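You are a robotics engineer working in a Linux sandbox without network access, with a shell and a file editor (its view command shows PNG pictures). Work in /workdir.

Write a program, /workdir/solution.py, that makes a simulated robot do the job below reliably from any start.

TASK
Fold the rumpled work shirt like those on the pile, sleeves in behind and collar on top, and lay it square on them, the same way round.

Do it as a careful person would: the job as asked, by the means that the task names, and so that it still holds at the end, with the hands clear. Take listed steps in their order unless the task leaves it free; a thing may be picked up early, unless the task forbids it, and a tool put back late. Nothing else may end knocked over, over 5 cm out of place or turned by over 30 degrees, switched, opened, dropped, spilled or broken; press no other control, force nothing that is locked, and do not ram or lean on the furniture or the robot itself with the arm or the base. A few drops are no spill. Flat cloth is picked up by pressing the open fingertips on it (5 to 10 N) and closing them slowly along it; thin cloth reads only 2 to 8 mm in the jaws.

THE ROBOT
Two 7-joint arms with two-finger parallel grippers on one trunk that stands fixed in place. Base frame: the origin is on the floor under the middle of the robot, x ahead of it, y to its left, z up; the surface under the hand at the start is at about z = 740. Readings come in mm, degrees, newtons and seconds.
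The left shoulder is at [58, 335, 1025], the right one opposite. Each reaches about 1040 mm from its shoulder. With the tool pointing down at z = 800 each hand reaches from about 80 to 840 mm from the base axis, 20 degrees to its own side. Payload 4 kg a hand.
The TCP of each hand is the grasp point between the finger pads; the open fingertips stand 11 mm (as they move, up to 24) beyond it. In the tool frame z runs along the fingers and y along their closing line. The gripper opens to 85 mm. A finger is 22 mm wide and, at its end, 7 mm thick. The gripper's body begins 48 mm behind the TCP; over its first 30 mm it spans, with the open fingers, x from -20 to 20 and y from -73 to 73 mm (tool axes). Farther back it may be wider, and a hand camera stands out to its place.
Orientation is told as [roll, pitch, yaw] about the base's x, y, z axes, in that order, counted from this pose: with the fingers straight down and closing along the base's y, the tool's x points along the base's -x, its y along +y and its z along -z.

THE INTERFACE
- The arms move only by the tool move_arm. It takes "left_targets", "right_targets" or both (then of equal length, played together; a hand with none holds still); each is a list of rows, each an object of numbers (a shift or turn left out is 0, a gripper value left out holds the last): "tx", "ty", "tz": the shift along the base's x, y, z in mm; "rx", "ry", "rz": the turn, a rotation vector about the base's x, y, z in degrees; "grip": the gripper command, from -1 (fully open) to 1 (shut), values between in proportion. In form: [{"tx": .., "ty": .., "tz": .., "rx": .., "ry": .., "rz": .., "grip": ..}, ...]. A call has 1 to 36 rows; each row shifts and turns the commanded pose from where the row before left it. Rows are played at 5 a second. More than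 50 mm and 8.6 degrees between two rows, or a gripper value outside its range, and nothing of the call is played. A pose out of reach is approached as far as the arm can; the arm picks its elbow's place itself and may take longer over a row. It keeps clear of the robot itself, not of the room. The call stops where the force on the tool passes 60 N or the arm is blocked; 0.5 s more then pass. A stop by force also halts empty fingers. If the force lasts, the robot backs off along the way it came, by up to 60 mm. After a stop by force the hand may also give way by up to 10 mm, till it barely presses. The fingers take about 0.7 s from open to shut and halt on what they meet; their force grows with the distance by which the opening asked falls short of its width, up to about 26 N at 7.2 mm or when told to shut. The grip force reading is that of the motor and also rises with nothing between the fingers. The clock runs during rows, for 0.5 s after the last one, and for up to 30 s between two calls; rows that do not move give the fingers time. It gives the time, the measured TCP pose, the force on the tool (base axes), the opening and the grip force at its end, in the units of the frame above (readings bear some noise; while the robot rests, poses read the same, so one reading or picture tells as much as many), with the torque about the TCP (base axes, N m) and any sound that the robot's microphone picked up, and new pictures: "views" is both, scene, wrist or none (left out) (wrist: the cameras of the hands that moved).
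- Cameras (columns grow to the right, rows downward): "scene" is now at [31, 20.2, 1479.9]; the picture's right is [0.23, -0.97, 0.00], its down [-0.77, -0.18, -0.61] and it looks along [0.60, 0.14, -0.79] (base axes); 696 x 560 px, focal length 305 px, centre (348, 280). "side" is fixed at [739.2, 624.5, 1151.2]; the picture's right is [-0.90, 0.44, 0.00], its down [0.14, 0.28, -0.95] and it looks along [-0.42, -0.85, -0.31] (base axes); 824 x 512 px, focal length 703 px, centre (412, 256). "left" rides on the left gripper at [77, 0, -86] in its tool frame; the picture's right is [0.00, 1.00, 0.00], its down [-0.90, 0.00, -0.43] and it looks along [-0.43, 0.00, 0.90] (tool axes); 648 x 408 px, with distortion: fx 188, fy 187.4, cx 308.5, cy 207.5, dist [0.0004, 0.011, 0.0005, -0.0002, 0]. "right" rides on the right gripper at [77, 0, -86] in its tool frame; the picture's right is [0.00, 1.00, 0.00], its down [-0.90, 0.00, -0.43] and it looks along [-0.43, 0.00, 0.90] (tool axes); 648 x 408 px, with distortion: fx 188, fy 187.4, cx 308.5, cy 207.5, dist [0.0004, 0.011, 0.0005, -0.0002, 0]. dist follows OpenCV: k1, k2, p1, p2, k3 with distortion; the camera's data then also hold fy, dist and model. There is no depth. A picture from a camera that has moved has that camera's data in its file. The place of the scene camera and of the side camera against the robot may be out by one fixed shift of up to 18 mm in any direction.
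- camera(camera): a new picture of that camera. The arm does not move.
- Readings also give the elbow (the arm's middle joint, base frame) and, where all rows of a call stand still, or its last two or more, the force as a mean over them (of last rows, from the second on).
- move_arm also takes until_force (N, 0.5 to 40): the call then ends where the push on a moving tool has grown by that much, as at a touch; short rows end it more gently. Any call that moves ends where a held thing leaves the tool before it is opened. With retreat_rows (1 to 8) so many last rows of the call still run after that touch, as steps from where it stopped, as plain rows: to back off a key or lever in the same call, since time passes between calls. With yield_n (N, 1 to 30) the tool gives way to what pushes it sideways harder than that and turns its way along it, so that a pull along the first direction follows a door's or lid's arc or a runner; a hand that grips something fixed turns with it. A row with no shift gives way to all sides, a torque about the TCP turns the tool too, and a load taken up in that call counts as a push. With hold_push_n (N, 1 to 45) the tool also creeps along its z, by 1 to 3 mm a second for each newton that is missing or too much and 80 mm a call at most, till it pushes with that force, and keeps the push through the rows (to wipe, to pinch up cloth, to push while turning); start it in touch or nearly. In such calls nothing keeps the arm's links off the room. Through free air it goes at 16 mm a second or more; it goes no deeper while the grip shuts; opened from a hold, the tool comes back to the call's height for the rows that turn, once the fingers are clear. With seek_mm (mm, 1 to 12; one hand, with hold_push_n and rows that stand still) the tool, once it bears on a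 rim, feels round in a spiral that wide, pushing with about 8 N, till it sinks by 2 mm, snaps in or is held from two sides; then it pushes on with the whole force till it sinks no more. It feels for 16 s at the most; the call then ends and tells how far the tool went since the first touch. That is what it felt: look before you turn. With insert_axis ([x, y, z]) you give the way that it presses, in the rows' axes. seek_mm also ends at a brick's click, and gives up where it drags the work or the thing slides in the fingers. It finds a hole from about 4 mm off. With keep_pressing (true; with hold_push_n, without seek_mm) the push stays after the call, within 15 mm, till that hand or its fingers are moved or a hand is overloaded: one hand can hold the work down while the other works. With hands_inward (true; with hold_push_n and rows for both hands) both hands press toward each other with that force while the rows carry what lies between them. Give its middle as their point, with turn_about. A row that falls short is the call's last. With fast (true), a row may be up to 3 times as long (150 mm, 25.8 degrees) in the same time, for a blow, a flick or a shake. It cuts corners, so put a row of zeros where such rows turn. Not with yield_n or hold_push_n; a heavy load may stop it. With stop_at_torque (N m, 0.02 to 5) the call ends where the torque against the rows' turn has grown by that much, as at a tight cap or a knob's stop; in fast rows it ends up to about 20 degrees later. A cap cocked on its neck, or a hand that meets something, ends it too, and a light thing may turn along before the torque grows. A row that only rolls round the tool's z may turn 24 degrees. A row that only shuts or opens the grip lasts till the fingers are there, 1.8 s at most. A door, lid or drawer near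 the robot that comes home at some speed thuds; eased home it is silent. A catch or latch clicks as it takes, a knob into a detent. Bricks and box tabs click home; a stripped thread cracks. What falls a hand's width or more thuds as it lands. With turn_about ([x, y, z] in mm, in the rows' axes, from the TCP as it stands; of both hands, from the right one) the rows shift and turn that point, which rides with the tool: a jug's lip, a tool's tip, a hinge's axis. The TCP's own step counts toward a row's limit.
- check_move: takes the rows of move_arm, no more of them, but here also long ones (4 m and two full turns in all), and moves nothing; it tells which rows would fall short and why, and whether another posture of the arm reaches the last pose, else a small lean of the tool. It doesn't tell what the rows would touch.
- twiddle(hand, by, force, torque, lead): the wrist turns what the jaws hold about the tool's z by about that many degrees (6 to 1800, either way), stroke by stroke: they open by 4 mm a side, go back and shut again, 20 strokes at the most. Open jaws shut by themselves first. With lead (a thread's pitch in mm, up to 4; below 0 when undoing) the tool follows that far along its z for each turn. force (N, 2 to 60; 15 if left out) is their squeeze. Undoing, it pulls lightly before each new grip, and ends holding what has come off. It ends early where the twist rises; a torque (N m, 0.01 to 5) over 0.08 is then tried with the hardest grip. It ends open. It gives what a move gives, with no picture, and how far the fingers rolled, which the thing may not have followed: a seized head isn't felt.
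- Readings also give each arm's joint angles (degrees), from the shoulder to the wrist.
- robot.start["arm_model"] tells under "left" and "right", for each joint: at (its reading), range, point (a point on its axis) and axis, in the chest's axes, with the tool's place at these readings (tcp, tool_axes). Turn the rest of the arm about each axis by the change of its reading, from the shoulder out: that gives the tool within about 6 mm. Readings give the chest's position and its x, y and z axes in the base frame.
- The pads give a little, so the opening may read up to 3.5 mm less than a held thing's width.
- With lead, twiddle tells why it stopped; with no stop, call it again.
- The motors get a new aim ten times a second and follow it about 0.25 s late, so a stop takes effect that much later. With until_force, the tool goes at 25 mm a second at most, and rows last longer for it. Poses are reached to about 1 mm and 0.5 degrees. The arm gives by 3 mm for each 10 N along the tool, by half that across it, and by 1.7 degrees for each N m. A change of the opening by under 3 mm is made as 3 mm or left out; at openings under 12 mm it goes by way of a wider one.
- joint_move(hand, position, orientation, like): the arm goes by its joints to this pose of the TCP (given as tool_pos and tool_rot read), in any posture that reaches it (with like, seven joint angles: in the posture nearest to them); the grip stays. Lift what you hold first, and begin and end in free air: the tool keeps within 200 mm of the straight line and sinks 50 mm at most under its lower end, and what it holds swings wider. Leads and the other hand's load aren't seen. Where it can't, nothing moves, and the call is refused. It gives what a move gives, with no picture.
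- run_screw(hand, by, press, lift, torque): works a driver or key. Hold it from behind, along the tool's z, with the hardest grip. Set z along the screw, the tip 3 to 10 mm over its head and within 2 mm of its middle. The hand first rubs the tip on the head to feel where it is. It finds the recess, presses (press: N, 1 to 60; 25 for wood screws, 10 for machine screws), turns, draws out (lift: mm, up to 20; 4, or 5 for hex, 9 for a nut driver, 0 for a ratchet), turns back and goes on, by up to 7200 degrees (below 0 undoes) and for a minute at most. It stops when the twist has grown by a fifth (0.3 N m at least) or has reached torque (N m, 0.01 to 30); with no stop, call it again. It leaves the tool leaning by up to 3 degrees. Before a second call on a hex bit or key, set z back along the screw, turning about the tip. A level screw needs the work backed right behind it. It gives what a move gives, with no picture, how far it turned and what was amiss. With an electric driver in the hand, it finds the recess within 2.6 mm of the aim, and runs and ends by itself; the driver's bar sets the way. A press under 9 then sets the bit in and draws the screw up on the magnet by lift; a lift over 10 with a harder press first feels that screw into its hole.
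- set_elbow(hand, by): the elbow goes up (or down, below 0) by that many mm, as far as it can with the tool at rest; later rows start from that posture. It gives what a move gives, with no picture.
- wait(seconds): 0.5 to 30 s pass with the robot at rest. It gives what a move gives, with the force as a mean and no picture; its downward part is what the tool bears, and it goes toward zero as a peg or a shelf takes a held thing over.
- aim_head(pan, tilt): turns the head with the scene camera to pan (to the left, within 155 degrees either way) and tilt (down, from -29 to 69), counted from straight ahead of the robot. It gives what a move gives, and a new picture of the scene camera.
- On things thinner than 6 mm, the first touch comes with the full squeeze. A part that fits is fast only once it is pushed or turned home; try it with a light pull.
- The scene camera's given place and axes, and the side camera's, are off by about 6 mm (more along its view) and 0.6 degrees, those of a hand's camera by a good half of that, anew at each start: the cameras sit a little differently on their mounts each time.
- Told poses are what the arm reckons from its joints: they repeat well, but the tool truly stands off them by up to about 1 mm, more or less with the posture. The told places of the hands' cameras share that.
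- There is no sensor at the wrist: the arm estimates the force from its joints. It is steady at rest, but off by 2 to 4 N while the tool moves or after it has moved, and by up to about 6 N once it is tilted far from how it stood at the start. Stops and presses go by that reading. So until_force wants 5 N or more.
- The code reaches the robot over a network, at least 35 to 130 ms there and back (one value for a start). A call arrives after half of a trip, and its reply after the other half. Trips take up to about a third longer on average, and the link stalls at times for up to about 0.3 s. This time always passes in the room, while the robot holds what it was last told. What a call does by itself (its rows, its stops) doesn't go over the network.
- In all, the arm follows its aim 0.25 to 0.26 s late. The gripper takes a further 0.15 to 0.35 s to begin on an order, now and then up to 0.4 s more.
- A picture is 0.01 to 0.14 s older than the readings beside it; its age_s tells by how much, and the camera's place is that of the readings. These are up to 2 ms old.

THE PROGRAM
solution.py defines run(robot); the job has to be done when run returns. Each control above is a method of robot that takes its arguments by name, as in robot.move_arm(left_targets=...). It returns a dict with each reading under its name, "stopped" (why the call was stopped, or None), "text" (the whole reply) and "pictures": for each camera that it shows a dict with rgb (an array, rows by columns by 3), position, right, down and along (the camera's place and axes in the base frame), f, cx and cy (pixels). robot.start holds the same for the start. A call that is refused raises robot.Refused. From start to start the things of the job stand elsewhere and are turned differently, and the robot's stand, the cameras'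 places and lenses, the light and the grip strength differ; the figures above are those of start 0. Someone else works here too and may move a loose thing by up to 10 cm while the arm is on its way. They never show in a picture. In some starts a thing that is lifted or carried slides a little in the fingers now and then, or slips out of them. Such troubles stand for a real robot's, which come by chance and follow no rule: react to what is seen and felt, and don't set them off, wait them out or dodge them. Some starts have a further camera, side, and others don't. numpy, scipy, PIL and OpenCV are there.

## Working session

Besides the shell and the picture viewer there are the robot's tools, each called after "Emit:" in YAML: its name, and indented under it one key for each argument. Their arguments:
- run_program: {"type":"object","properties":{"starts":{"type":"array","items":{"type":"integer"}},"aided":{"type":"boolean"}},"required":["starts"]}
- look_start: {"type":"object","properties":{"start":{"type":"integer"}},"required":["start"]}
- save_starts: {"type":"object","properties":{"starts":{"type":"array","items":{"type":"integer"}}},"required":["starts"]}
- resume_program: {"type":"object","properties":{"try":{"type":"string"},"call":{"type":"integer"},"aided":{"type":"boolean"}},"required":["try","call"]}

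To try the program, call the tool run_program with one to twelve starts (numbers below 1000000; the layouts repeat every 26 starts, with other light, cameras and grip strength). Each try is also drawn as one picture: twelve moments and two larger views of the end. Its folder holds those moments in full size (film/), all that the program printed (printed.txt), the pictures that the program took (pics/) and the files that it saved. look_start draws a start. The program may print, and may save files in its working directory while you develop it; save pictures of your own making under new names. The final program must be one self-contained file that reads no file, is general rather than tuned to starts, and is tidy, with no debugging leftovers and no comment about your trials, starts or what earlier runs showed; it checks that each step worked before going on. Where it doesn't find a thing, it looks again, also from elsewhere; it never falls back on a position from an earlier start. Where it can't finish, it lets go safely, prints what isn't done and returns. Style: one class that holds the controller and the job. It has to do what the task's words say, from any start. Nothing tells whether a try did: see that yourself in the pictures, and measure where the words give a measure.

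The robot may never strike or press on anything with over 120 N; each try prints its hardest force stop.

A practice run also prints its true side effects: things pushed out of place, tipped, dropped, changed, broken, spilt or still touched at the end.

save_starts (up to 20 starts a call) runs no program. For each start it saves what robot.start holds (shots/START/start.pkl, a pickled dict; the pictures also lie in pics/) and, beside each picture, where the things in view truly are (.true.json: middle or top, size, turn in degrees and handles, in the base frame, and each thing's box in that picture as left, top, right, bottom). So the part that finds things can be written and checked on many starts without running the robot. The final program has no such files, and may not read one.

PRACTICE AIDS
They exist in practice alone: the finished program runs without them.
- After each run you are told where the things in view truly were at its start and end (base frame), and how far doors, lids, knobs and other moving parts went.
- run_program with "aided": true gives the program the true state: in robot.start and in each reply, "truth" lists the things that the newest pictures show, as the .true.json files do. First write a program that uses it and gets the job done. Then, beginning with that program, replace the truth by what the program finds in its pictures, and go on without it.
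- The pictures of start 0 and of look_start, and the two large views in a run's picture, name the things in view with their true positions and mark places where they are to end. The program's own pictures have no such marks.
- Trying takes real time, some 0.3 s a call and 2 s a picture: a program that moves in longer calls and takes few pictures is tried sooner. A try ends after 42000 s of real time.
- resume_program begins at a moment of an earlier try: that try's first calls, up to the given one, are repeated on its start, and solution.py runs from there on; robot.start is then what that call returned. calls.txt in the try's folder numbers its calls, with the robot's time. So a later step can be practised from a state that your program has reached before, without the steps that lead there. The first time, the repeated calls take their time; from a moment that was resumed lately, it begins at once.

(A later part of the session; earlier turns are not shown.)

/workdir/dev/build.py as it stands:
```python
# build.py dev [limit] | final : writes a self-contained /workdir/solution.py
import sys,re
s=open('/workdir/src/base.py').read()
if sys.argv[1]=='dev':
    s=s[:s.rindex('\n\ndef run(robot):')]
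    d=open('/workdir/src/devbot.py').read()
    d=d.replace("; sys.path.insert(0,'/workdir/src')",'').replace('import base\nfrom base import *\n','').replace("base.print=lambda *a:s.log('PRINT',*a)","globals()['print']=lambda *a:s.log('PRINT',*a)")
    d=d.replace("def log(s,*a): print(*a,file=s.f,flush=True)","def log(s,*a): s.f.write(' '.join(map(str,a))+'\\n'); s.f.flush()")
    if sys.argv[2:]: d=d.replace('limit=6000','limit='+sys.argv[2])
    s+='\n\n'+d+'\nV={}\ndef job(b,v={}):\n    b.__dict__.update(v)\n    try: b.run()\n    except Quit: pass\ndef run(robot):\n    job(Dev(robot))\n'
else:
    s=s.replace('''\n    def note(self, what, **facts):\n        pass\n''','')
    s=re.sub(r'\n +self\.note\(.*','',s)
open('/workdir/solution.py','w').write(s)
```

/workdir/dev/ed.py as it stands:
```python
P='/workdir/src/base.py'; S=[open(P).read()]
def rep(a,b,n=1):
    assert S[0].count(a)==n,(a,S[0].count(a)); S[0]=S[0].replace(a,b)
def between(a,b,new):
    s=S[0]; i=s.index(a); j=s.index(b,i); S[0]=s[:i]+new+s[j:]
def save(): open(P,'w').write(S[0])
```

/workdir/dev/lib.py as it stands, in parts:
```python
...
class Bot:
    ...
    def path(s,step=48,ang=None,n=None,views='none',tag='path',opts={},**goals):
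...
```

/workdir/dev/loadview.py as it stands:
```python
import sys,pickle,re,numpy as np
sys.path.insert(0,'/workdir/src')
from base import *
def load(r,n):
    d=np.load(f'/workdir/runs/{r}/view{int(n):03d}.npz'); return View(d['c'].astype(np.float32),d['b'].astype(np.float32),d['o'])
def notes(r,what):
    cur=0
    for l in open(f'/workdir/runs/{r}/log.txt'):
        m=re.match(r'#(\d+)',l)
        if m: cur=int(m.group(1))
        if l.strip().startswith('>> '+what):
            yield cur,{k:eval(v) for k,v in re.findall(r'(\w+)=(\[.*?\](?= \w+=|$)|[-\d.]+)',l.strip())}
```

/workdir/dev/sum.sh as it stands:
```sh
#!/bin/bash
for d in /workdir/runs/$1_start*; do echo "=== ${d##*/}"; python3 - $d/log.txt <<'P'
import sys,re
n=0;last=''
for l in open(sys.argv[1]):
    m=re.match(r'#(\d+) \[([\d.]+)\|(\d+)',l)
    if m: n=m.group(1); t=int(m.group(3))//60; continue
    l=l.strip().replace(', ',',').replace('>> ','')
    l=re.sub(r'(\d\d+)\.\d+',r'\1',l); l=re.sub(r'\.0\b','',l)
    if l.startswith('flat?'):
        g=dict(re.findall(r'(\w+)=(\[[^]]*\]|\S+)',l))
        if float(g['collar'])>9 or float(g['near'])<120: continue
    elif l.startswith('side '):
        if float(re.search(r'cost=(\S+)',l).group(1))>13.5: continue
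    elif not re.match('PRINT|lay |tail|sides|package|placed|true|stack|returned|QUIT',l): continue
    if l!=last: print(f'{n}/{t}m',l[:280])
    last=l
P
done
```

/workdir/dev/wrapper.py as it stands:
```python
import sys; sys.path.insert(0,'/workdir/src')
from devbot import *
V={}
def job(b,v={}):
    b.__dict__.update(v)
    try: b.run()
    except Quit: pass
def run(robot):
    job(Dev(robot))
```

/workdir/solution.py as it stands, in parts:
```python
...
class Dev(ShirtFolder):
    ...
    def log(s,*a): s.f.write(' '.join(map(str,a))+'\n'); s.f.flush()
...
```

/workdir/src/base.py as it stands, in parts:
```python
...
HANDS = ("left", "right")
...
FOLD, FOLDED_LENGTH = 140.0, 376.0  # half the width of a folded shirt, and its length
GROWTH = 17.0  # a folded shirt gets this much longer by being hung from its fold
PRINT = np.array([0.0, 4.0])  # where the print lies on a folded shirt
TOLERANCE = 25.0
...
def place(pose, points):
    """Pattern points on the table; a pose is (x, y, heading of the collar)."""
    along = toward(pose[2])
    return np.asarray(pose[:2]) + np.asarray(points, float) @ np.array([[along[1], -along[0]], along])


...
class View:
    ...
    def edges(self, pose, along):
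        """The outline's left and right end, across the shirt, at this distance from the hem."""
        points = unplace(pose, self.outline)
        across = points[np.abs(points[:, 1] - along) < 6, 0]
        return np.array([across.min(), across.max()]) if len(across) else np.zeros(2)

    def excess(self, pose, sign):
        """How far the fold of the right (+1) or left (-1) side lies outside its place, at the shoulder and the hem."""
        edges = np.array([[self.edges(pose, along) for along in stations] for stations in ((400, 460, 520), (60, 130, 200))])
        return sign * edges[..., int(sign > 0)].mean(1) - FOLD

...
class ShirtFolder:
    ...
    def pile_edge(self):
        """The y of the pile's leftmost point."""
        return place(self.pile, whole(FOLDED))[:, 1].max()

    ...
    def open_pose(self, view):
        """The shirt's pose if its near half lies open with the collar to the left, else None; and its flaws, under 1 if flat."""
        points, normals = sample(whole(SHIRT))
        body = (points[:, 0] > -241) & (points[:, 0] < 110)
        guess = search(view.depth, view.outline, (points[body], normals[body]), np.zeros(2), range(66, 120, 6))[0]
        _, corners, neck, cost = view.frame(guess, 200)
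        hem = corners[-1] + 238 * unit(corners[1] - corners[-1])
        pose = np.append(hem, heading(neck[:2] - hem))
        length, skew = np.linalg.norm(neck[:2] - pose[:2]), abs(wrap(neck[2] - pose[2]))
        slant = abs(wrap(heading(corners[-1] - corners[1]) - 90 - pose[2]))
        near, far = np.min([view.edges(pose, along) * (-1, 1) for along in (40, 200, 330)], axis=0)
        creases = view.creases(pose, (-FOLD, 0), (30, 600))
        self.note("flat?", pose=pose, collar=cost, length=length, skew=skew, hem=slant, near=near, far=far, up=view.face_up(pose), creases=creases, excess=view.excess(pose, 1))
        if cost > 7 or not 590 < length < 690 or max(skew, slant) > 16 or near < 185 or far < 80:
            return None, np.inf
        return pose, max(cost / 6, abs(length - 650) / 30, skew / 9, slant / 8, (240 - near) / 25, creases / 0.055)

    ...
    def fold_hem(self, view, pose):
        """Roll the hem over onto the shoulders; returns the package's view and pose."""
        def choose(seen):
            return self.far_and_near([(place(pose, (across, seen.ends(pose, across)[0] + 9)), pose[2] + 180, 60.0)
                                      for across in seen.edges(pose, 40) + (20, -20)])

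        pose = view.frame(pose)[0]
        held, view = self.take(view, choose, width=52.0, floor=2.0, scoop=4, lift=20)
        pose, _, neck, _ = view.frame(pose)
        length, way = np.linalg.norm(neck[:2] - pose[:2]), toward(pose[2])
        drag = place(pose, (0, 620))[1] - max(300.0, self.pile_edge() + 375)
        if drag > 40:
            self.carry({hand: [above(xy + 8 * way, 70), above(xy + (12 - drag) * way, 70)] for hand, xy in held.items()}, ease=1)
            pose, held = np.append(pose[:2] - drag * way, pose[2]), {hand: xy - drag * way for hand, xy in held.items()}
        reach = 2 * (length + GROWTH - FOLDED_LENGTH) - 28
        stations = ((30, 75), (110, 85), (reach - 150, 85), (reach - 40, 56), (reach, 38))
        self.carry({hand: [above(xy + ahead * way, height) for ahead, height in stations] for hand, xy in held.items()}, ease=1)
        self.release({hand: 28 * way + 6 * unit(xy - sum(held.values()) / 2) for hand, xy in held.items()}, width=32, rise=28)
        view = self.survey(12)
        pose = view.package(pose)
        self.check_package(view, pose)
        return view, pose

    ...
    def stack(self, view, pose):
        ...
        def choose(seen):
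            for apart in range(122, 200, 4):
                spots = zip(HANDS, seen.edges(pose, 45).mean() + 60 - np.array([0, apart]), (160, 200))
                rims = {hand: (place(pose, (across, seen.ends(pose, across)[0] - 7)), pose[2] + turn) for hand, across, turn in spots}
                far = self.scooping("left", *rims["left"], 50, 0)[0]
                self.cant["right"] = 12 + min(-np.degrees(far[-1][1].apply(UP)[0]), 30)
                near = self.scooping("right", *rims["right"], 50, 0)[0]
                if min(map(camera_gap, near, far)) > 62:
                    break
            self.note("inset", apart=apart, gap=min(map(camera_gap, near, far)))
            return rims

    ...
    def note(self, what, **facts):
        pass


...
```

```bash
cd /workdir; python3 - <<'E'
import sys; sys.path.insert(0,'dev')
from ed import *
rep('''            for apart in range(122, 200, 4):
                spots = zip(HANDS, seen.edges(pose, 45).mean() + 60 - np.array([0, apart]), (160, 200))
''','''            for outward in range(0, 40, 2):
                spots = zip(HANDS, seen.edges(pose, 45)[::-1] + (outward - 60, 73 - outward), (160, 200))
''')
rep('self.note("inset", apart=apart,','self.note("inset", outward=outward,')
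rep('''        drag = place(pose, (0, 620))[1] - max(300.0, self.pile_edge() + 375)
        if drag > 40:
''','''        drag = place(pose, (0, 620))[1] - max(300.0, self.pile_edge() + 375)
        reach = 2 * (length + GROWTH - FOLDED_LENGTH) - 28 * (drag <= 40)
        if drag > 40:
''')
rep('''        reach = 2 * (length + GROWTH - FOLDED_LENGTH) - 28
        stations''','''        stations''')
rep('PRINT = np.array([0.0, 4.0])','PRINT = np.array([0.0, 12.0])')
rep('max(cost / 6, abs(length','max(cost / 3.5, abs(length')
save()
E
grep -h "package\|placed\|>> stack" runs/028_start*/log.txt runs/027_start*/log.txt | cut -c1-420; grep -n "" dev/folds.py | head -40
```

```text
   >> package pose=[666.7, 161.2, 87.9] edges=[[-140.1, 142.5], [-139.5, 139.0], [-139.0, 139.2], [-138.4, 138.1], [-135.8, 138.4], [-137.0, 137.2], [-136.4, 135.8]] ends=[[0.5, 353.1], [-0.1, 374.3], [-1.4, 351.2], [1.3, 358.0], [2.8, 343.1]] neck=[-3.0, 350.6]
   >> stack pose=[666.7, 161.2, 87.8] held=[[74.8, 36.0], [-75.7, 34.1]] hang=329.2
   >> placed edges=[[-144.1, 135.9], [-139.1, 138.9], [-132.1, 152.0], [-134.9, 151.3], [-137.6, 136.5]] ends=[[-183.9, 152.3], [-191.3, 174.8], [-190.5, 177.7], [-189.5, 188.6], [-185.0, 175.1]] print=[-12.0, 30.3] slant=-1.4 creases=0.059
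   >> package pose=[599.0, -45.3, 89.0] edges=[[-139.6, 140.5], [-138.2, 138.0], [-138.9, 137.3], [-137.6, 136.6], [-138.2, 138.0], [-136.9, 137.3], [-137.5, 136.6]] ends=[[3.4, 331.5], [2.0, 350.0], [-2.6, 331.5], [0.5, 348.5], [7.2, 325.2]] neck=[-8.5, 331.6]
   >> stack pose=[598.8, -45.3, 89.0] held=[[75.3, 33.2], [-76.1, 35.9]] hang=305.0
   >> placed edges=[[-131.4, 150.2], [-129.8, 143.6], [-133.3, 147.7], [-137.8, 152.1], [-135.8, 154.1]] ends=[[-169.4, 150.7], [-177.4, 174.3], [-179.2, 165.2], [-178.6, 187.6], [-177.3, 168.1]] print=[16.3, 8.9] slant=0.12 creases=0.088
   >> package pose=[706.8, -61.4, 88.7] edges=[[-137.6, 138.7], [-136.4, 137.8], [-137.3, 136.9], [-136.2, 136.1], [-137.0, 135.2], [-134.0, 134.3], [-132.9, 135.4]] ends=[[-1.3, 339.1], [-0.4, 357.8], [-0.7, 339.7], [1.0, 357.1], [1.9, 336.0]] neck=[-6.5, 339.6]
   >> stack pose=[706.9, -61.4, 88.8] held=[[75.1, 34.0], [-92.2, 33.8]] hang=312.8
   >> placed edges=[[-133.2, 143.0], [-128.5, 140.5], [-132.7, 149.4], [-133.8, 159.8], [-135.4, 162.5]] ends=[[-168.3, 158.2], [-175.7, 181.4], [-181.1, 177.7], [-177.5, 188.4], [-174.1, 173.8]] print=[8.5, 19.2] slant=-0.885 creases=0.057
   >> package pose=[611.1, 5.9, 88.6] edges=[[-128.0, 130.3], [-131.0, 131.2], [-132.0, 130.3], [-131.0, 131.1], [-130.0, 130.3], [-131.1, 131.3], [-130.1, 130.3]] ends=[[-2.9, 355.5], [-1.9, 364.2], [-2.0, 348.3], [1.9, 354.0], [6.9, 341.0]] neck=[-13.5, 348.5]
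   >> stack pose=[610.6, 5.9, 88.3] held=[[74.9, 32.7], [-74.9, 32.8]] hang=322.8
   >> placed edges=[[-137.3, 131.6], [-130.7, 130.4], [-134.2, 135.1], [-137.2, 139.9], [-137.5, 140.3]] ends=[[-178.0, 153.7], [-185.9, 179.5], [-190.7, 168.4], [-188.4, 190.1], [-186.7, 171.8]] print=[4.5, 29.5] slant=-5.8 creases=0.084
   >> package pose=[606.5, -160.7, 89.9] edges=[[-140.5, 143.5], [-144.6, 143.4], [-142.7, 143.4], [-146.7, 145.3], [-146.8, 147.2], [-148.8, 149.2], [-148.9, 151.1]] ends=[[4.5, 328.5], [0.6, 348.6], [-3.3, 332.7], [-3.2, 346.8], [4.8, 324.8]] neck=[-6.9, 331.5]
   >> stack pose=[606.1, -160.7, 89.9] held=[[73.7, 28.9], [-99.8, 35.7]] hang=305.5
   >> package pose=[582.9, -30.1, 91.2] edges=[[-138.4, 137.9], [-141.4, 140.6], [-140.8, 137.5], [-137.9, 138.3], [-135.1, 141.2], [-142.2, 144.0], [-151.3, 144.8]] ends=[[6.3, 348.4], [3.5, 359.8], [-4.0, 342.3], [-1.6, 330.7], [3.8, 325.9]] neck=[1.6, 339.6]
   >> stack pose=[582.9, -30.1, 91.1] held=[[74.8, 29.5], [-75.4, 34.9]] hang=314.7
   >> placed edges=[[-131.3, 145.4], [-130.2, 151.0], [-135.0, 151.7], [-136.7, 147.4], [-137.4, 149.0]] ends=[[-170.8, 152.7], [-179.5, 190.4], [-183.7, 190.3], [-176.3, 205.9], [-175.7, 188.2]] print=[-5.3, 51.7] slant=-2.7 creases=0.067
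   >> package pose=[654.6, 13.3, 90.1] edges=[[-126.5, 135.5], [-140.4, 135.6], [-140.3, 135.7], [-140.2, 137.8], [-140.1, 139.9], [-140.0, 142.0], [-139.9, 142.1]] ends=[[3.0, 319.0], [-1.1, 336.9], [-1.3, 324.7], [0.5, 334.5], [2.4, 314.4]] neck=[-8.4, 322.7]
   >> stack pose=[654.1, 13.3, 90.0] held=[[87.6, 34.3], [-61.8, 32.6]] hang=293.7
   >> placed edges=[[-139.2, 128.1], [-129.9, 138.0], [-137.0, 137.6], [-141.9, 138.6], [-146.8, 139.5]] ends=[[-169.0, 168.7], [-172.2, 189.8], [-178.1, 187.2], [-179.3, 196.2], [-177.1, 180.9]] print=[-11.3, 12.1] slant=-0.933 creases=0.056
   >> package pose=[581.9, 51.8, 88.4] edges=[[-130.9, 135.3], [-134.0, 134.4], [-135.1, 133.2], [-136.2, 134.1], [-137.3, 136.8], [-136.5, 137.7], [-135.6, 138.8]] ends=[[0.8, 327.2], [-0.1, 334.1], [-2.0, 320.4], [2.1, 336.3], [5.2, 319.3]] neck=[-3.7, 319.8]
   >> stack pose=[581.8, 51.8, 88.4] held=[[85.8, 34.7], [-63.8, 33.1]] hang=291.3
   >> placed edges=[[-134.8, 130.5], [-129.4, 130.6], [-140.5, 133.7], [-145.3, 138.1], [-143.2, 135.9]] ends=[[-167.9, 164.5], [-171.3, 185.8], [-171.4, 182.4], [-171.2, 184.9], [-169.3, 168.0]] print=[-20.3, 7.2] slant=0.348 creases=0.058
   >> package pose=[658.9, -102.8, 88.9] edges=[[-135.5, 138.7], [-136.3, 135.9], [-135.0, 135.2], [-135.8, 134.4], [-132.5, 133.7], [-133.1, 132.9], [-130.1, 132.2]] ends=[[-1.5, 326.8], [-0.8, 347.5], [-1.3, 330.8], [0.1, 346.3], [2.8, 324.9]] neck=[-0.3, 329.6]
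   >> stack pose=[658.9, -102.8, 88.9] held=[[100.1, 35.7], [-80.7, 33.1]] hang=302.5
   >> placed edges=[[-142.8, 141.5], [-130.1, 136.4], [-135.5, 143.2], [-140.1, 146.5], [-140.6, 149.9]] ends=[[-172.9, 157.5], [-177.5, 181.2], [-178.3, 174.5], [-175.0, 183.4], [-175.2, 169.2]] print=[-6.8, 15.2] slant=4.0 creases=0.073
   >> package pose=[597.2, 31.2, 86.9] edges=[[-139.3, 139.5], [-139.3, 139.6], [-137.6, 137.4], [-137.7, 135.3], [-135.5, 135.0], [-132.0, 134.9], [-130.1, 132.8]] ends=[[2.5, 335.4], [0.5, 357.1], [-1.5, 339.5], [0.6, 357.3], [6.8, 333.2]] neck=[-4.9, 339.2]
   >> stack pose=[597.2, 31.2, 86.8] held=[[85.2, 31.8], [-63.6, 32.4]] hang=312.4
   >> placed edges=[[-139.8, 141.3], [-143.0, 132.5], [-141.6, 132.8], [-144.7, 136.2], [-139.7, 139.2]] ends=[[-180.7, 170.4], [-187.9, 184.1], [-186.8, 176.9], [-176.2, 190.3], [-175.0, 175.2]] print=[-8.5, 14.5] slant=1.1 creases=0.068
   >> package pose=[713.5, 6.4, 87.4] edges=[[-133.2, 137.5], [-135.0, 135.7], [-136.8, 135.9], [-138.6, 134.1], [-136.1, 134.3], [-130.3, 132.4], [-128.0, 132.6]] ends=[[2.4, 328.9], [0.2, 346.8], [-2.7, 326.1], [0.8, 339.4], [4.6, 318.9]] neck=[2.4, 326.2]
   >> stack pose=[713.5, 6.4, 87.4] held=[[87.0, 31.8], [-67.4, 32.7]] hang=302.1
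   >> placed edges=[[-128.5, 133.4], [-129.4, 139.4], [-135.3, 144.9], [-142.4, 143.4], [-151.9, 149.2]] ends=[[-172.5, 172.0], [-174.7, 187.5], [-177.8, 176.6], [-179.4, 187.9], [-177.9, 186.3]] print=[-21.4, 20.8] slant=1.2 creases=0.036
   >> package pose=[582.5, 5.9, 90.7] edges=[[-134.1, 135.9], [-133.7, 134.5], [-135.2, 134.9], [-134.6, 135.5], [-138.0, 136.0], [-137.6, 136.5], [-139.0, 137.1]] ends=[[3.5, 317.5], [1.0, 341.1], [-2.0, 320.2], [1.0, 337.1], [0.5, 324.7]] neck=[0.0, 321.2]
   >> stack pose=[582.5, 5.9, 90.7] held=[[83.8, 34.7], [-66.4, 36.0]] hang=296.1
1:# folds.py out RUN... : for each side fold: view before, scene at the end of the arc, view after; all in the shirt's frame
2:import sys,json,cv2,re,glob,numpy as np
3:sys.path.insert(0,'/workdir/src'); sys.path.insert(0,'/workdir/dev')
4:from loadview import *; from montage import montage
5:S=1.35
6:A,B=np.meshgrid(np.arange(290,-300,-S),np.arange(700,-50,-S),indexing='ij')
7:def grid(o,t):
8:    for c in(130,0,-130): o[int((290-c)/S),::4]=(0,255,255)
9:    cv2.putText(o,t,(4,14),0,.5,(0,255,255),1); return o
10:def top(r,n,xy):
11:    v=load(r,n); c=to_cell(xy).astype(np.float32)
12:    return np.ascontiguousarray(np.clip((cv2.remap(v.colours,c,None,cv2.INTER_CUBIC)[...,::-1]-20)*1.6,0,255).astype(np.uint8))
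13:def scene(r,k,xy):
14:    f=sorted(glob.glob(f'/workdir/runs/{r}/pics/*_scene.png'))[1:][k][:-4]; j=json.load(open(f+'.json')); im=cv2.imread(f+'.png')
15:    pic={k:np.array(j[k],float) for k in('position','right','down','along')}; pic.update(f=j['f'],cx=j['cx'],cy=j['cy'])
16:    u,v,_=project(pic,np.dstack([xy,np.full(A.shape,745.)])); return np.clip((cv2.remap(im,u,v,cv2.INTER_CUBIC)-10.)*1.6,0,255).astype(np.uint8)
17:def scenes(r):
18:    k=-1; out={}
19:    for l in open(f'/workdir/runs/{r}/log.txt'):
20:        m=re.match(r'#(\d+) \S+ (\w+)<?(\w*)\((\d+)',l)
21:        if not m: continue
22:        a,b=m.group(2),m.group(3)
23:        if a=='prepare' and m.group(4)=='0': k+=1
24:        elif a in('lay','fold_over','fold_hem','stack','put_down','lay_by_diagonal','pinch_tail') and int(m.group(4)): k+=1; out[int(m.group(1))]=(k,a)
25:    return out
26:if __name__=='__main__':
27:  ims=[]
28:  for a in sys.argv[2:]:
29:    r,which=a.split('/'); sc=scenes(r); views=sorted(int(f[-7:-4]) for f in glob.glob(f'/workdir/runs/{r}/view*.npz'))
30:    N=list(notes(r,'sides'))
31:    for w in which:
32:        n,k=N[int(w)]; xy=place(np.array(k['pose']),np.dstack([A,B]).reshape(-1,2)).reshape(A.shape+(2,))
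33:        c=max(x for x in sc if x<n and sc[x][1]=='fold_over'); before=max(v for v in views if v<c)
34:        ims+=[grid(top(r,before,xy),f'{r} {before}'),grid(scene(r,sc[c][0],xy),f'arc {c} stops {k["stops"]}'),grid(top(r,n,xy),f'after {n}')]
35:  cv2.imwrite(f'/workdir/view/{sys.argv[1]}.png',montage(ims,3))
```

```bash
cd /workdir; cat > dev/lenient.txt <<'E'
def lenient(s,faults):
    s.log('   >> FAULTS',[k for k,v in faults.items() if v]); return []
Dev.check=lenient
E
cp dev/wrapper.py solution.py; timeout 500 python dev/mock2.py 1 20 2>&1 | tail -8; python dev/build.py dev 5600; cat dev/lenient.txt >> solution.py; python -c "import solution"
```

```text
== 20 t 264 middle -88
#76 [153.0|2] release<fold_hem(5) L[567, 152, 868] t14 j3,7:-27,5 R[778, 151, 868] t30 j3,7:12,-29  CLOSE 39 (4, 4, 2)
#77 [154.6|2] scan<survey(5) L[705, 122, 1075] t13 j3,7:-15,-23 R[705, -298, 1075] t13 j3,7:13,1  CLOSE 44 (0, 4, 2)
#95 [186.8|2] approach<pinch_layers(6) L[735, -90, 811] t25 j3,7:6,-27 R[573, -107, 811] t23 j3,7:-12,16  CLOSE -7 (4, 2, 4)
#96 [188.2|2] pinch_layers<take(4) L[764, -87, 748] t24 j3,7:6,-25 R[592, -87, 747] t23 j3,7:-12,16  CLOSE -5 (0, 2, 4)
#97 [189.6|2] pinch_layers<take(4) L[771, -71, 750] t29 j3,7:11,-31 R[586, -71, 749] t26 j3,7:-22,21  CLOSE -7 (2, 2, 4)
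#98 [193.0|2] stack<fold_and_stack(14) L[770, -11, 1097] t31 j3,7:-6,-7 R[586, -12, 1096] t39 j3,7:12,-5  CLOSE 6 (0, 2, 4)
#99 [197.8|2] stack<fold_and_stack(21) L[809, -257, 1111] t60 j3,7:5,-97 R[783, -440, 1111] t23 j3,7:5,112  CLOSE 45 (3, 2, 4)
```

Emit:
run_program:
  starts: [70,77,124,35,40,28]
  aided: true

```text
start 70: the program ran to its end; ended at 285 s after 121 calls; force stops 0; side effects: none; picture: runs/029_start70/film.png
truly, at the start (base frame, mm): rumpled work shirt middle [541.0, 495.0, 785.0], its own corners (two of the hem, then the upper outer ends) [[542.0, 507.0, 795.0], [456.0, 482.0, 741.0], [519.0, 509.0, 741.0], [545.0, 370.0, 741.0]], the middle of its top edge [538.0, 457.0, 744.0], 13% lying open; folded work shirt middle [604.0, -51.0, 769.0], turned -90.0 degrees; folded work shirt middle [610.0, -60.0, 749.0], turned -93.0 degrees
truly, at the end (base frame, mm): rumpled work shirt middle [588.0, -65.0, 791.0], its own corners (two of the hem, then the upper outer ends) [[724.0, -11.0, 792.0], [728.0, -146.0, 792.0], [686.0, -135.0, 790.0], [664.0, 10.0, 798.0]], the middle of its top edge [769.0, -66.0, 781.0], 30% lying open; folded work shirt middle [606.0, -60.0, 769.0], turned -89.0 degrees; folded work shirt middle [610.0, -61.0, 749.0], turned -93.0 degrees
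truly, parts that move: brown accessory box lid flap turns from 90 (shut) to 0 (open) degrees: 0 at the start, 0 to 0 on the way, 0 at the end; brown accessory box left lid wing turns from 90 (shut) to 0 (open) degrees: 0 at the start, 0 to 0 on the way, 0 at the end; brown accessory box right lid wing turns from 90 (shut) to 0 (open) degrees: 0 at the start, 0 to 0 on the way, 0 at the end

start 77: the program ran to its end; ended at 278 s after 110 calls; force stops 0; side effects: none; picture: runs/029_start77/film.png
truly, at the start (base frame, mm): rumpled work shirt middle [544.0, 374.0, 785.0], its own corners (two of the hem, then the upper outer ends) [[545.0, 386.0, 795.0], [458.0, 364.0, 741.0], [521.0, 389.0, 741.0], [543.0, 249.0, 741.0]], the middle of its top edge [539.0, 336.0, 744.0], 13% lying open; folded work shirt middle [573.0, -236.0, 769.0], turned -68.0 degrees; folded work shirt middle [576.0, -248.0, 749.0], turned -71.0 degrees
truly, at the end (base frame, mm): rumpled work shirt middle [564.0, -243.0, 793.0], its own corners (two of the hem, then the upper outer ends) [[679.0, -142.0, 782.0], [729.0, -262.0, 781.0], [659.0, -249.0, 793.0], [647.0, -188.0, 807.0]], the middle of its top edge [743.0, -183.0, 781.0], 29% lying open; folded work shirt middle [573.0, -236.0, 769.0], turned -68.0 degrees; folded work shirt middle [576.0, -248.0, 749.0], turned -71.0 degrees
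truly, parts that move: brown accessory box left lid wing turns from 90 (shut) to 0 (open) degrees: 0 at the start, 0 to 0 on the way, 0 at the end; brown accessory box lid flap turns from 90 (shut) to 0 (open) degrees: 0 at the start, 0 to 0 on the way, 0 at the end; brown accessory box right lid wing turns from 90 (shut) to 0 (open) degrees: 0 at the start, 0 to 0 on the way, 0 at the end; brown accessory box lid turns from 90 (shut) to 0 (open) degrees: 0 at the start, 0 to 0 on the way, 0 at the end

start 124: the program ran to its end; ended at 320 s after 138 calls; force stops 0; side effects: none; picture: runs/029_start124/film.png
truly, at the start (base frame, mm): rumpled work shirt middle [569.0, -90.0, 785.0], its own corners (two of the hem, then the upper outer ends) [[571.0, -79.0, 795.0], [484.0, -100.0, 741.0], [547.0, -75.0, 741.0], [568.0, -216.0, 741.0]], the middle of its top edge [565.0, -128.0, 744.0], 13% lying open; boxed cell middle [568.0, 305.0, 750.0], turned 5.0 degrees
truly, at the end (base frame, mm): rumpled work shirt middle [592.0, -731.0, 791.0], its own corners (two of the hem, then the upper outer ends) [[700.0, -694.0, 795.0], [710.0, -833.0, 790.0], [699.0, -817.0, 796.0], [688.0, -694.0, 802.0]], the middle of its top edge [786.0, -729.0, 782.0], 31% lying open; boxed cell middle [568.0, 305.0, 750.0], turned 5.0 degrees; brown accessory box lid flap middle [533.0, 428.0, 741.0], turned to 0.0 degrees (shut 90.0, open 0.0); brown accessory box right lid wing middle [422.0, 521.0, 741.0], turned to 0.0 degrees (shut 90.0, open 0.0); brown accessory box lid middle [533.0, 524.0, 741.0], turned to 0.0 degrees (shut 90.0, open 0.0)
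truly, parts that move: brown accessory box lid flap turns from 90 (shut) to 0 (open) degrees: 0 at the start, 0 to 0 on the way, 0 at the end; brown accessory box right lid wing turns from 90 (shut) to 0 (open) degrees: 0 at the start, 0 to 0 on the way, 0 at the end; brown accessory box lid turns from 90 (shut) to 0 (open) degrees: 0 at the start, 0 to 0 on the way, 0 at the end; brown accessory box left lid wing turns from 90 (shut) to 0 (open) degrees: 0 at the start, 0 to 0 on the way, 0 at the end; brown accessory box left back ear turns from 90 (shut) to 0 (open) degrees: 0 at the start, 0 to 0 on the way, 0 at the end

start 35: the program ran to its end; ended at 326 s after 132 calls; force stops 0; side effects: none; picture: runs/029_start35/film.png
truly, at the start (base frame, mm): rumpled work shirt middle [577.0, 66.0, 785.0], its own corners (two of the hem, then the upper outer ends) [[579.0, 78.0, 795.0], [491.0, 60.0, 741.0], [555.0, 82.0, 741.0], [571.0, -59.0, 741.0]], the middle of its top edge [571.0, 28.0, 744.0], 13% lying open
truly, at the end (base frame, mm): rumpled work shirt middle [643.0, -576.0, 792.0], its own corners (two of the hem, then the upper outer ends) [[784.0, -519.0, 792.0], [805.0, -679.0, 783.0], [725.0, -637.0, 796.0], [714.0, -525.0, 804.0]], the middle of its top edge [819.0, -600.0, 781.0], 29% lying open; boxed cell middle [618.0, 455.0, 750.0], turned 5.0 degrees
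truly, parts that move: brown accessory box left lid wing turns from 90 (shut) to 0 (open) degrees: 0 at the start, 0 to 0 on the way, 0 at the end; brown accessory box lid flap turns from 90 (shut) to 0 (open) degrees: 0 at the start, 0 to 0 on the way, 0 at the end; brown accessory box lid turns from 90 (shut) to 0 (open) degrees: 0 at the start, 0 to 0 on the way, 0 at the end; brown accessory box left back ear turns from 90 (shut) to 0 (open) degrees: 0 at the start, 0 to 0 on the way, 0 at the end; brown accessory box right lid wing turns from 90 (shut) to 0 (open) degrees: 0 at the start, 0 to 0 on the way, 0 at the end

start 40: the program ran to its end; ended at 412 s after 160 calls; force stops 0; side effects: ws shirt is still touched; picture: runs/029_start40/film.png
truly, at the start (base frame, mm): rumpled work shirt middle [617.0, 117.0, 785.0], its own corners (two of the hem, then the upper outer ends) [[615.0, 129.0, 795.0], [539.0, 80.0, 741.0], [591.0, 124.0, 741.0], [657.0, -2.0, 741.0]], the middle of its top edge [625.0, 79.0, 744.0], 13% lying open; boxed cell middle [618.0, 505.0, 750.0], turned 5.0 degrees; brown accessory box lid flap middle [583.0, 628.0, 741.0], turned to 0.0 degrees (shut 90.0, open 0.0)
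truly, at the end (base frame, mm): rumpled work shirt middle [710.0, 174.0, 753.0], its own corners (two of the hem, then the upper outer ends) [[752.0, 297.0, 768.0], [634.0, 288.0, 777.0], [665.0, 241.0, 749.0], [801.0, 252.0, 745.0]], the middle of its top edge [695.0, 340.0, 742.0], 27% lying open; boxed cell middle [618.0, 505.0, 750.0], turned 5.0 degrees; brown accessory box lid flap middle [583.0, 628.0, 741.0], turned to 0.0 degrees (shut 90.0, open 0.0); brown accessory box lid middle [583.0, 724.0, 741.0], turned to 0.0 degrees (shut 90.0, open 0.0)
truly, parts that move: brown accessory box lid flap turns from 90 (shut) to 0 (open) degrees: 0 at the start, 0 to 0 on the way, 0 at the end; brown accessory box left lid wing turns from 90 (shut) to 0 (open) degrees: 0 at the start, 0 to 0 on the way, 0 at the end; brown accessory box lid turns from 90 (shut) to 0 (open) degrees: 0 at the start, 0 to 0 on the way, 0 at the end; brown accessory box right lid wing turns from 90 (shut) to 0 (open) degrees: 0 at the start, 0 to 0 on the way, 0 at the end; brown accessory box left back ear turns from 90 (shut) to 0 (open) degrees: 0 at the start, 0 to 0 on the way, 0 at the end; brown accessory box back wall turns from 90 (shut) to 0 (open) degrees: -0 at the start, -0 to -0 on the way, -0 at the end

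start 28: the program ran to its end; ended at 328 s after 139 calls; force stops 0; side effects: none; picture: runs/029_start28/film.png
truly, at the start (base frame, mm): rumpled work shirt middle [510.0, 65.0, 785.0], its own corners (two of the hem, then the upper outer ends) [[510.0, 77.0, 795.0], [425.0, 45.0, 741.0], [486.0, 77.0, 741.0], [523.0, -60.0, 741.0]], the middle of its top edge [509.0, 26.0, 744.0], 13% lying open
truly, at the end (base frame, mm): rumpled work shirt middle [682.0, -561.0, 793.0], its own corners (two of the hem, then the upper outer ends) [[790.0, -505.0, 788.0], [814.0, -627.0, 788.0], [783.0, -629.0, 795.0], [778.0, -518.0, 807.0]], the middle of its top edge [861.0, -551.0, 781.0], 27% lying open; boxed cell middle [568.0, 455.0, 750.0], turned 5.0 degrees
truly, parts that move: brown accessory box left lid wing turns from 90 (shut) to 0 (open) degrees: 0 at the start, 0 to 0 on the way, 0 at the end; brown accessory box lid flap turns from 90 (shut) to 0 (open) degrees: 0 at the start, 0 to 0 on the way, 0 at the end; brown accessory box lid turns from 90 (shut) to 0 (open) degrees: 0 at the start, 0 to 0 on the way, 0 at the end; brown accessory box left back ear turns from 90 (shut) to 0 (open) degrees: 0 at the start, 0 to 0 on the way, 0 at the end; brown accessory box right lid wing turns from 90 (shut) to 0 (open) degrees: 0 at the start, 0 to 0 on the way, 0 at the end
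```

```bash
cd /workdir; bash dev/sum.sh 029 | cut -c1-330; python dev/stk.py 029_start70 029_start77 029_start124 029_start35 029_start28
```

```text
=== 029_start124
43/16m tail y=-252 tail=[652,-199] half=360
48/24m flat? pose=[1049,-336,133] collar=0.9 length=636 skew=7.8 hem=8.9 near=212 far=-160 up=0 creases=0.002 excess=[74,-232]
48/24m side sign=-1 pose=[1089,-322,137] cost=12 expected=1 up=0
53/25m lay held=[[-248,555],[-255,76]] span=550 fold=0 back=[163,157]
59/31m flat? pose=[620,-419,90] collar=1.4 length=642 skew=1.7 hem=0.185 near=230 far=235 up=1 creases=0.054 excess=[108,97]
66/33m lay held=[[-250,554],[-229,10]] span=562 fold=1 back=[163,157]
73/38m flat? pose=[666,-424,90] collar=1.3 length=655 skew=2.9 hem=0.477 near=243 far=126 up=0 creases=0.003 excess=[-0.2,-7.4]
83/42m sides held=[[-312,536],[-230,12]] stops=[-47,-93] pose=[666,-424,90] error=[1.6,-2.2] edges=[[-137,126],[-142,134],[-143,140],[-141,136],[-140,139]] neck=[-2,653]
92/48m package pose=[654,-112,90] edges=[[-146,147],[-145,148],[-147,146],[-147,144],[-145,147],[-144,145],[-142,143]] ends=[[-2.4,331],[-0.8,357],[-1.3,334],[0.1,350],[1.8,329]] neck=[1.7,334]
92/48m PRINT The folded shirt measures 292 by 357 mm.
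112/53m stack pose=[654,-112,90] held=[[103,36],[-86,33]] hang=312
120/65m true corners=[[-142,153],[-147,-171],[146,-168],[123,157]] centre=[-0.4,-18] neck=[-12,175] own=[[-42,88],[95,105],[80,93],[-41,76]] top=42
120/65m placed edges=[[-148,141],[-149,140],[-152,142],[-154,143],[-151,133]] ends=[[-186,170],[-188,187],[-188,184],[-181,193],[-177,172]] print=[-25,18] slant=1.9 creases=0.028
120/65m PRINT On the pile it overhangs by 16 mm,and its print is 26 mm out of place.
126/65m true corners=[[-142,153],[-147,-171],[146,-168],[123,157]] centre=[-0.4,-18] neck=[-12,175] own=[[-42,88],[95,105],[80,93],[-41,76]] top=42
136/69m true corners=[[-143,152],[-147,-170],[146,-168],[122,157]] centre=[-0.1,-18] neck=[-12,175] own=[[-42,87],[95,105],[80,93],[-42,75]] top=42
136/69m returned pose=[609,-735,-3.2] home=[615,-733,-4.9]
138/69m PRINT The shirt lies folded on the pile.
=== 029_start28
42/14m tail y=-104 tail=[588,3] half=336
48/23m flat? pose=[1042,-124,134] collar=4.1 length=606 skew=4.6 hem=2.5 near=241 far=-163 up=0 creases=0.003 excess=[97,-223]
48/23m side sign=-1 pose=[1067,-141,136] cost=9.3 expected=1 up=0
54/24m lay held=[[-249,553],[-234,38]] span=550 fold=0 back=[163,157]
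60/30m flat? pose=[644,-294,95] collar=3.1 length=653 skew=0.769 hem=5.5 near=230 far=234 up=1 creases=0 excess=[125,94]
67/31m lay held=[[-244,577],[-227,31]] span=562 fold=1 back=[163,157]
73/37m flat? pose=[680,-280,89] collar=0.945 length=661 skew=0.395 hem=0.1 near=244 far=121 up=0 creases=0.004 excess=[-14,-17]
84/41m sides held=[[-331,532],[-229,9.8]] stops=[-42,-103] pose=[680,-280,89] error=[-5.6,-8.5] edges=[[-134,117],[-142,121],[-142,123],[-140,123],[-141,121]] neck=[-3,659]
92/48m package pose=[672,38,89] edges=[[-133,135],[-133,134],[-136,133],[-134,135],[-135,134],[-136,136],[-134,137]] ends=[[5.7,329],[2.2,352],[-2.7,337],[0.3,352],[2.9,335]] neck=[-2.2,336]
92/48m PRINT The folded shirt measures 270 by 353 mm.
112/55m stack pose=[672,38,89] held=[[88,34],[-74,33]] hang=307
121/66m true corners=[[129,169],[-130,161],[-134,-161],[133,-156]] centre=[1,-9] neck=[-12,170] own=[[-57,99],[64,125],[67,94],[-43,87]] top=42
121/66m placed edges=[[-138,136],[-125,134],[-133,136],[-139,138],[-139,134]] ends=[[-167,168],[-173,182],[-178,174],[-180,181],[-178,171]] print=[-9.9,17] slant=1.7 creases=0.029
121/66m PRINT On the pile it overhangs by 2 mm,and its print is 10 mm out of place.
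128/66m true corners=[[129,169],[-130,161],[-134,-161],[133,-156]] centre=[1,-9] neck=[-12,170] own=[[-57,99],[64,125],[67,94],[-43,87]] top=42
137/69m true corners=[[130,169],[-128,161],[-133,-160],[133,-155]] centre=[2.1,-8] neck=[-11,170] own=[[-55,99],[65,125],[68,94],[-42,87]] top=41
137/69m returned pose=[686,-562,-1] home=[692,-562,-2.8]
139/69m PRINT The shirt lies folded on the pile.
=== 029_start35
40/15m tail y=-100 tail=[627,22] half=328
45/23m flat? pose=[1021,-94,134] collar=3.2 length=582 skew=4.7 hem=7.3 near=247 far=-147 up=0 creases=0.003 excess=[93,-204]
45/23m side sign=-1 pose=[1056,-139,135] cost=9.1 expected=1 up=0
49/25m lay held=[[-246,554],[-222,40]] span=550 fold=0 back=[163,157]
54/30m flat? pose=[672,-285,93] collar=3.2 length=647 skew=0.54 hem=3 near=237 far=231 up=1 creases=0.003 excess=[113,93]
61/32m lay held=[[-245,571],[-228,21]] span=562 fold=1 back=[163,157]
68/38m flat? pose=[701,-271,88] collar=1.2 length=665 skew=1.3 hem=0.371 near=246 far=135 up=0 creases=0 excess=[-7.7,-5.2]
78/42m sides held=[[-332,543],[-230,11]] stops=[-35,-91] pose=[701,-271,88] error=[-2.5,-0.5] edges=[[-135,125],[-143,128],[-143,130],[-141,122],[-140,119]] neck=[-12,661]
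88/49m package pose=[701,20,89] edges=[[-135,138],[-139,138],[-139,138],[-138,138],[-136,137],[-134,135],[-134,133]] ends=[[2.6,330],[0.9,336],[-2.7,323],[-0.2,339],[2,324]] neck=[-6.7,325]
88/49m PRINT The folded shirt measures 276 by 341 mm.
106/56m stack pose=[701,20,89] held=[[93,32],[-78,33]] hang=295
114/67m true corners=[[-151,131],[-126,-168],[131,-158],[158,154]] centre=[8.7,-10] neck=[16,167] own=[[-59,126],[97,161],[61,77],[-49,55]] top=42
114/67m placed edges=[[-131,137],[-133,143],[-141,150],[-145,157],[-150,160]] ends=[[-170,148],[-176,173],[-174,169],[-175,178],[-173,171]] print=[4.1,6.6] slant=-0.126 creases=0.009
114/67m PRINT On the pile it overhangs by 21 mm,and its print is 5 mm out of place.
121/67m true corners=[[-151,131],[-126,-168],[131,-158],[158,154]] centre=[8.7,-10] neck=[16,167] own=[[-59,126],[97,161],[61,77],[-49,55]] top=42
130/70m true corners=[[-150,131],[-125,-168],[132,-159],[160,153]] centre=[9.9,-10] neck=[18,167] own=[[-59,125],[98,160],[63,76],[-47,56]] top=42
130/70m returned pose=[652,-570,-5.4] home=[659,-571,-7]
132/70m PRINT The shirt lies folded on the pile.
=== 029_start40
44/15m tail y=-70 tail=[637,95] half=307
49/21m flat? pose=[786,-197,76] collar=8.1 length=610 skew=3.2 hem=2.4 near=226 far=18 up=0 creases=0.083 excess=[-149,-65]
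49/21m side sign=1 pose=[887,423,268] cost=10 expected=0 up=0
62/34m tail y=-70 tail=[595,-111] half=360
68/40m flat? pose=[1000,-247,111] collar=6.7 length=655 skew=7.4 hem=8.9 near=208 far=-74 up=0 creases=0.056 excess=[-99,-211]
80/50m tail y=-70 tail=[580,-19] half=360
86/57m flat? pose=[1022,-78,129] collar=2.1 length=584 skew=5.8 hem=14 near=248 far=-147 up=1 creases=0.036 excess=[50,-222]
86/57m side sign=-1 pose=[1066,-141,129] cost=13 expected=1 up=1
93/58m lay held=[[-247,551],[-218,28]] span=550 fold=0 back=[163,157]
99/64m flat? pose=[743,-228,98] collar=5 length=612 skew=16 hem=6.7 near=240 far=173 up=0 creases=0.037 excess=[113,38]
99/64m side sign=1 pose=[691,-262,100] cost=12 expected=1 up=0
99/64m side sign=-1 pose=[730,-216,98] cost=11 expected=0 up=0
103/68m lay held=[[-261,545],[-214,1.2]] span=532 fold=0 back=[163,157]
108/72m flat? pose=[724,-258,87] collar=2.3 length=648 skew=2.2 hem=1.8 near=245 far=189 up=1 creases=0.025 excess=[57,69]
113/75m lay held=[[-258,573],[-229,2.6]] span=577 fold=1 back=[163,157]
120/79m flat? pose=[746,-249,93] collar=1.6 length=670 skew=1.8 hem=2.2 near=233 far=108 up=0 creases=0.018 excess=[-6.9,-21]
125/81m lay held=[[-270,581],[-228,18]] span=570 fold=0 back=[156,135]
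131/85m flat? pose=[707,-242,92] collar=2.2 length=658 skew=0.094 hem=1.2 near=234 far=234 up=1 creases=0 excess=[97,95]
136/85m lay held=[[-257,574],[-227,13]] span=567 fold=1 back=[156,135]
142/88m flat? pose=[725,-248,92] collar=2.1 length=659 skew=4.8 hem=0.888 near=246 far=129 up=0 creases=0 excess=[5.6,-2.1]
154/91m sides held=[[-315,548],[-229,13]] stops=[-38,-88] pose=[725,-248,92] error=[1.2,5] edges=[[-140,119],[-146,132],[-143,135],[-139,139],[-132,143]] neck=[0.1,653]
160/94m QUIT
=== 029_start70
45/17m tail y=170 tail=[568,314] half=317
51/24m flat? pose=[957,353,129] collar=3.6 length=508 skew=9.7 hem=32 near=235 far=-88 up=0 creases=0.021 excess=[-0.4,-153]
51/24m side sign=-1 pose=[1041,283,134] cost=4.3 expected=1 up=0
58/26m lay held=[[-256,563],[-219,13]] span=550 fold=0 back=[163,157]
63/33m flat? pose=[652,150,91] collar=1.3 length=638 skew=0.575 hem=1.9 near=242 far=214 up=1 creases=0.051 excess=[64,78]
70/34m lay held=[[-253,559],[-229,17]] span=562 fold=1 back=[163,157]
78/40m flat? pose=[672,122,91] collar=1.9 length=660 skew=4.4 hem=1.3 near=241 far=128 up=0 creases=0.027 excess=[1.4,-5.6]
90/44m sides held=[[-321,550],[-229,15]] stops=[-37,-92] pose=[672,122,91] error=[6.8,3.7] edges=[[-141,126],[-149,136],[-148,139],[-146,139],[-138,142]] neck=[-0.1,659]
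100/50m package pose=[669,173,87] edges=[[-143,145],[-142,143],[-141,141],[-141,141],[-141,141],[-141,141],[-141,139]] ends=[[-2.7,342],[-3,355],[-3.3,337],[2.4,345],[10,330]] neck=[-11,337]
100/50m PRINT The folded shirt measures 283 by 359 mm.
106/54m stack pose=[670,173,87] held=[[99,37],[-83,31]] hang=314
115/65m true corners=[[147,149],[-120,151],[-139,-167],[145,-175]] centre=[4.7,-18] neck=[8.8,162] own=[[-46,118],[88,120],[76,78],[-69,59]] top=40
115/65m placed edges=[[-150,145],[-147,142],[-144,147],[-143,152],[-136,149]] ends=[[-178,159],[-183,174],[-186,165],[-184,180],[-182,163]] print=[-7.8,12] slant=-3.8 creases=0.016
115/65m PRINT On the pile it overhangs by 15 mm,and its print is 8 mm out of place.
121/66m PRINT The shirt lies folded on the pile.
=== 029_start77
46/16m tail y=161 tail=[534,274] half=333
51/23m flat? pose=[982,179,134] collar=3.9 length=586 skew=9.8 hem=8.2 near=254 far=-173 up=0 creases=0.014 excess=[74,-231]
51/23m side sign=-1 pose=[1001,145,135] cost=5.8 expected=1 up=0
55/26m lay held=[[-249,556],[-220,23]] span=550 fold=0 back=[163,157]
60/32m flat? pose=[616,-3.9,93] collar=1.5 length=646 skew=0.157 hem=2.3 near=235 far=229 up=1 creases=0.019 excess=[105,90]
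65/36m lay held=[[-254,562],[-228,18]] span=562 fold=1 back=[163,157]
71/42m flat? pose=[614,-5.3,89] collar=1.2 length=659 skew=1.5 hem=0.516 near=240 far=137 up=0 creases=0.006 excess=[-8.5,-1.1]
80/47m sides held=[[-324,538],[-229,7.7]] stops=[-44,-87] pose=[614,-5.3,89] error=[-12,-2] edges=[[-138,133],[-138,135],[-136,133],[-132,125],[-124,125]] neck=[-5.7,657]
89/54m package pose=[626,32,88] edges=[[-133,137],[-135,134],[-136,135],[-137,136],[-136,137],[-135,136],[-142,139]] ends=[[-0.6,303],[-1.8,352],[-0.1,334],[1.7,346],[4.6,326]] neck=[9.2,333]
89/54m PRINT The folded shirt measures 272 by 352 mm.
95/59m stack pose=[626,32,88] held=[[90,32],[-73,34]] hang=307
104/70m true corners=[[137,160],[-120,169],[-126,-159],[126,-172]] centre=[3.1,-11] neck=[14,177] own=[[-47,133],[82,134],[44,74],[-16,86]] top=44
104/70m placed edges=[[-127,126],[-130,129],[-132,134],[-131,139],[-131,142]] ends=[[-170,170],[-175,188],[-178,179],[-175,189],[-174,171]] print=[1.4,13] slant=-2.7 creases=0.058
104/70m PRINT On the pile it overhangs by 7 mm,and its print is 1 mm out of place.
110/70m PRINT The shirt lies folded on the pile.
```

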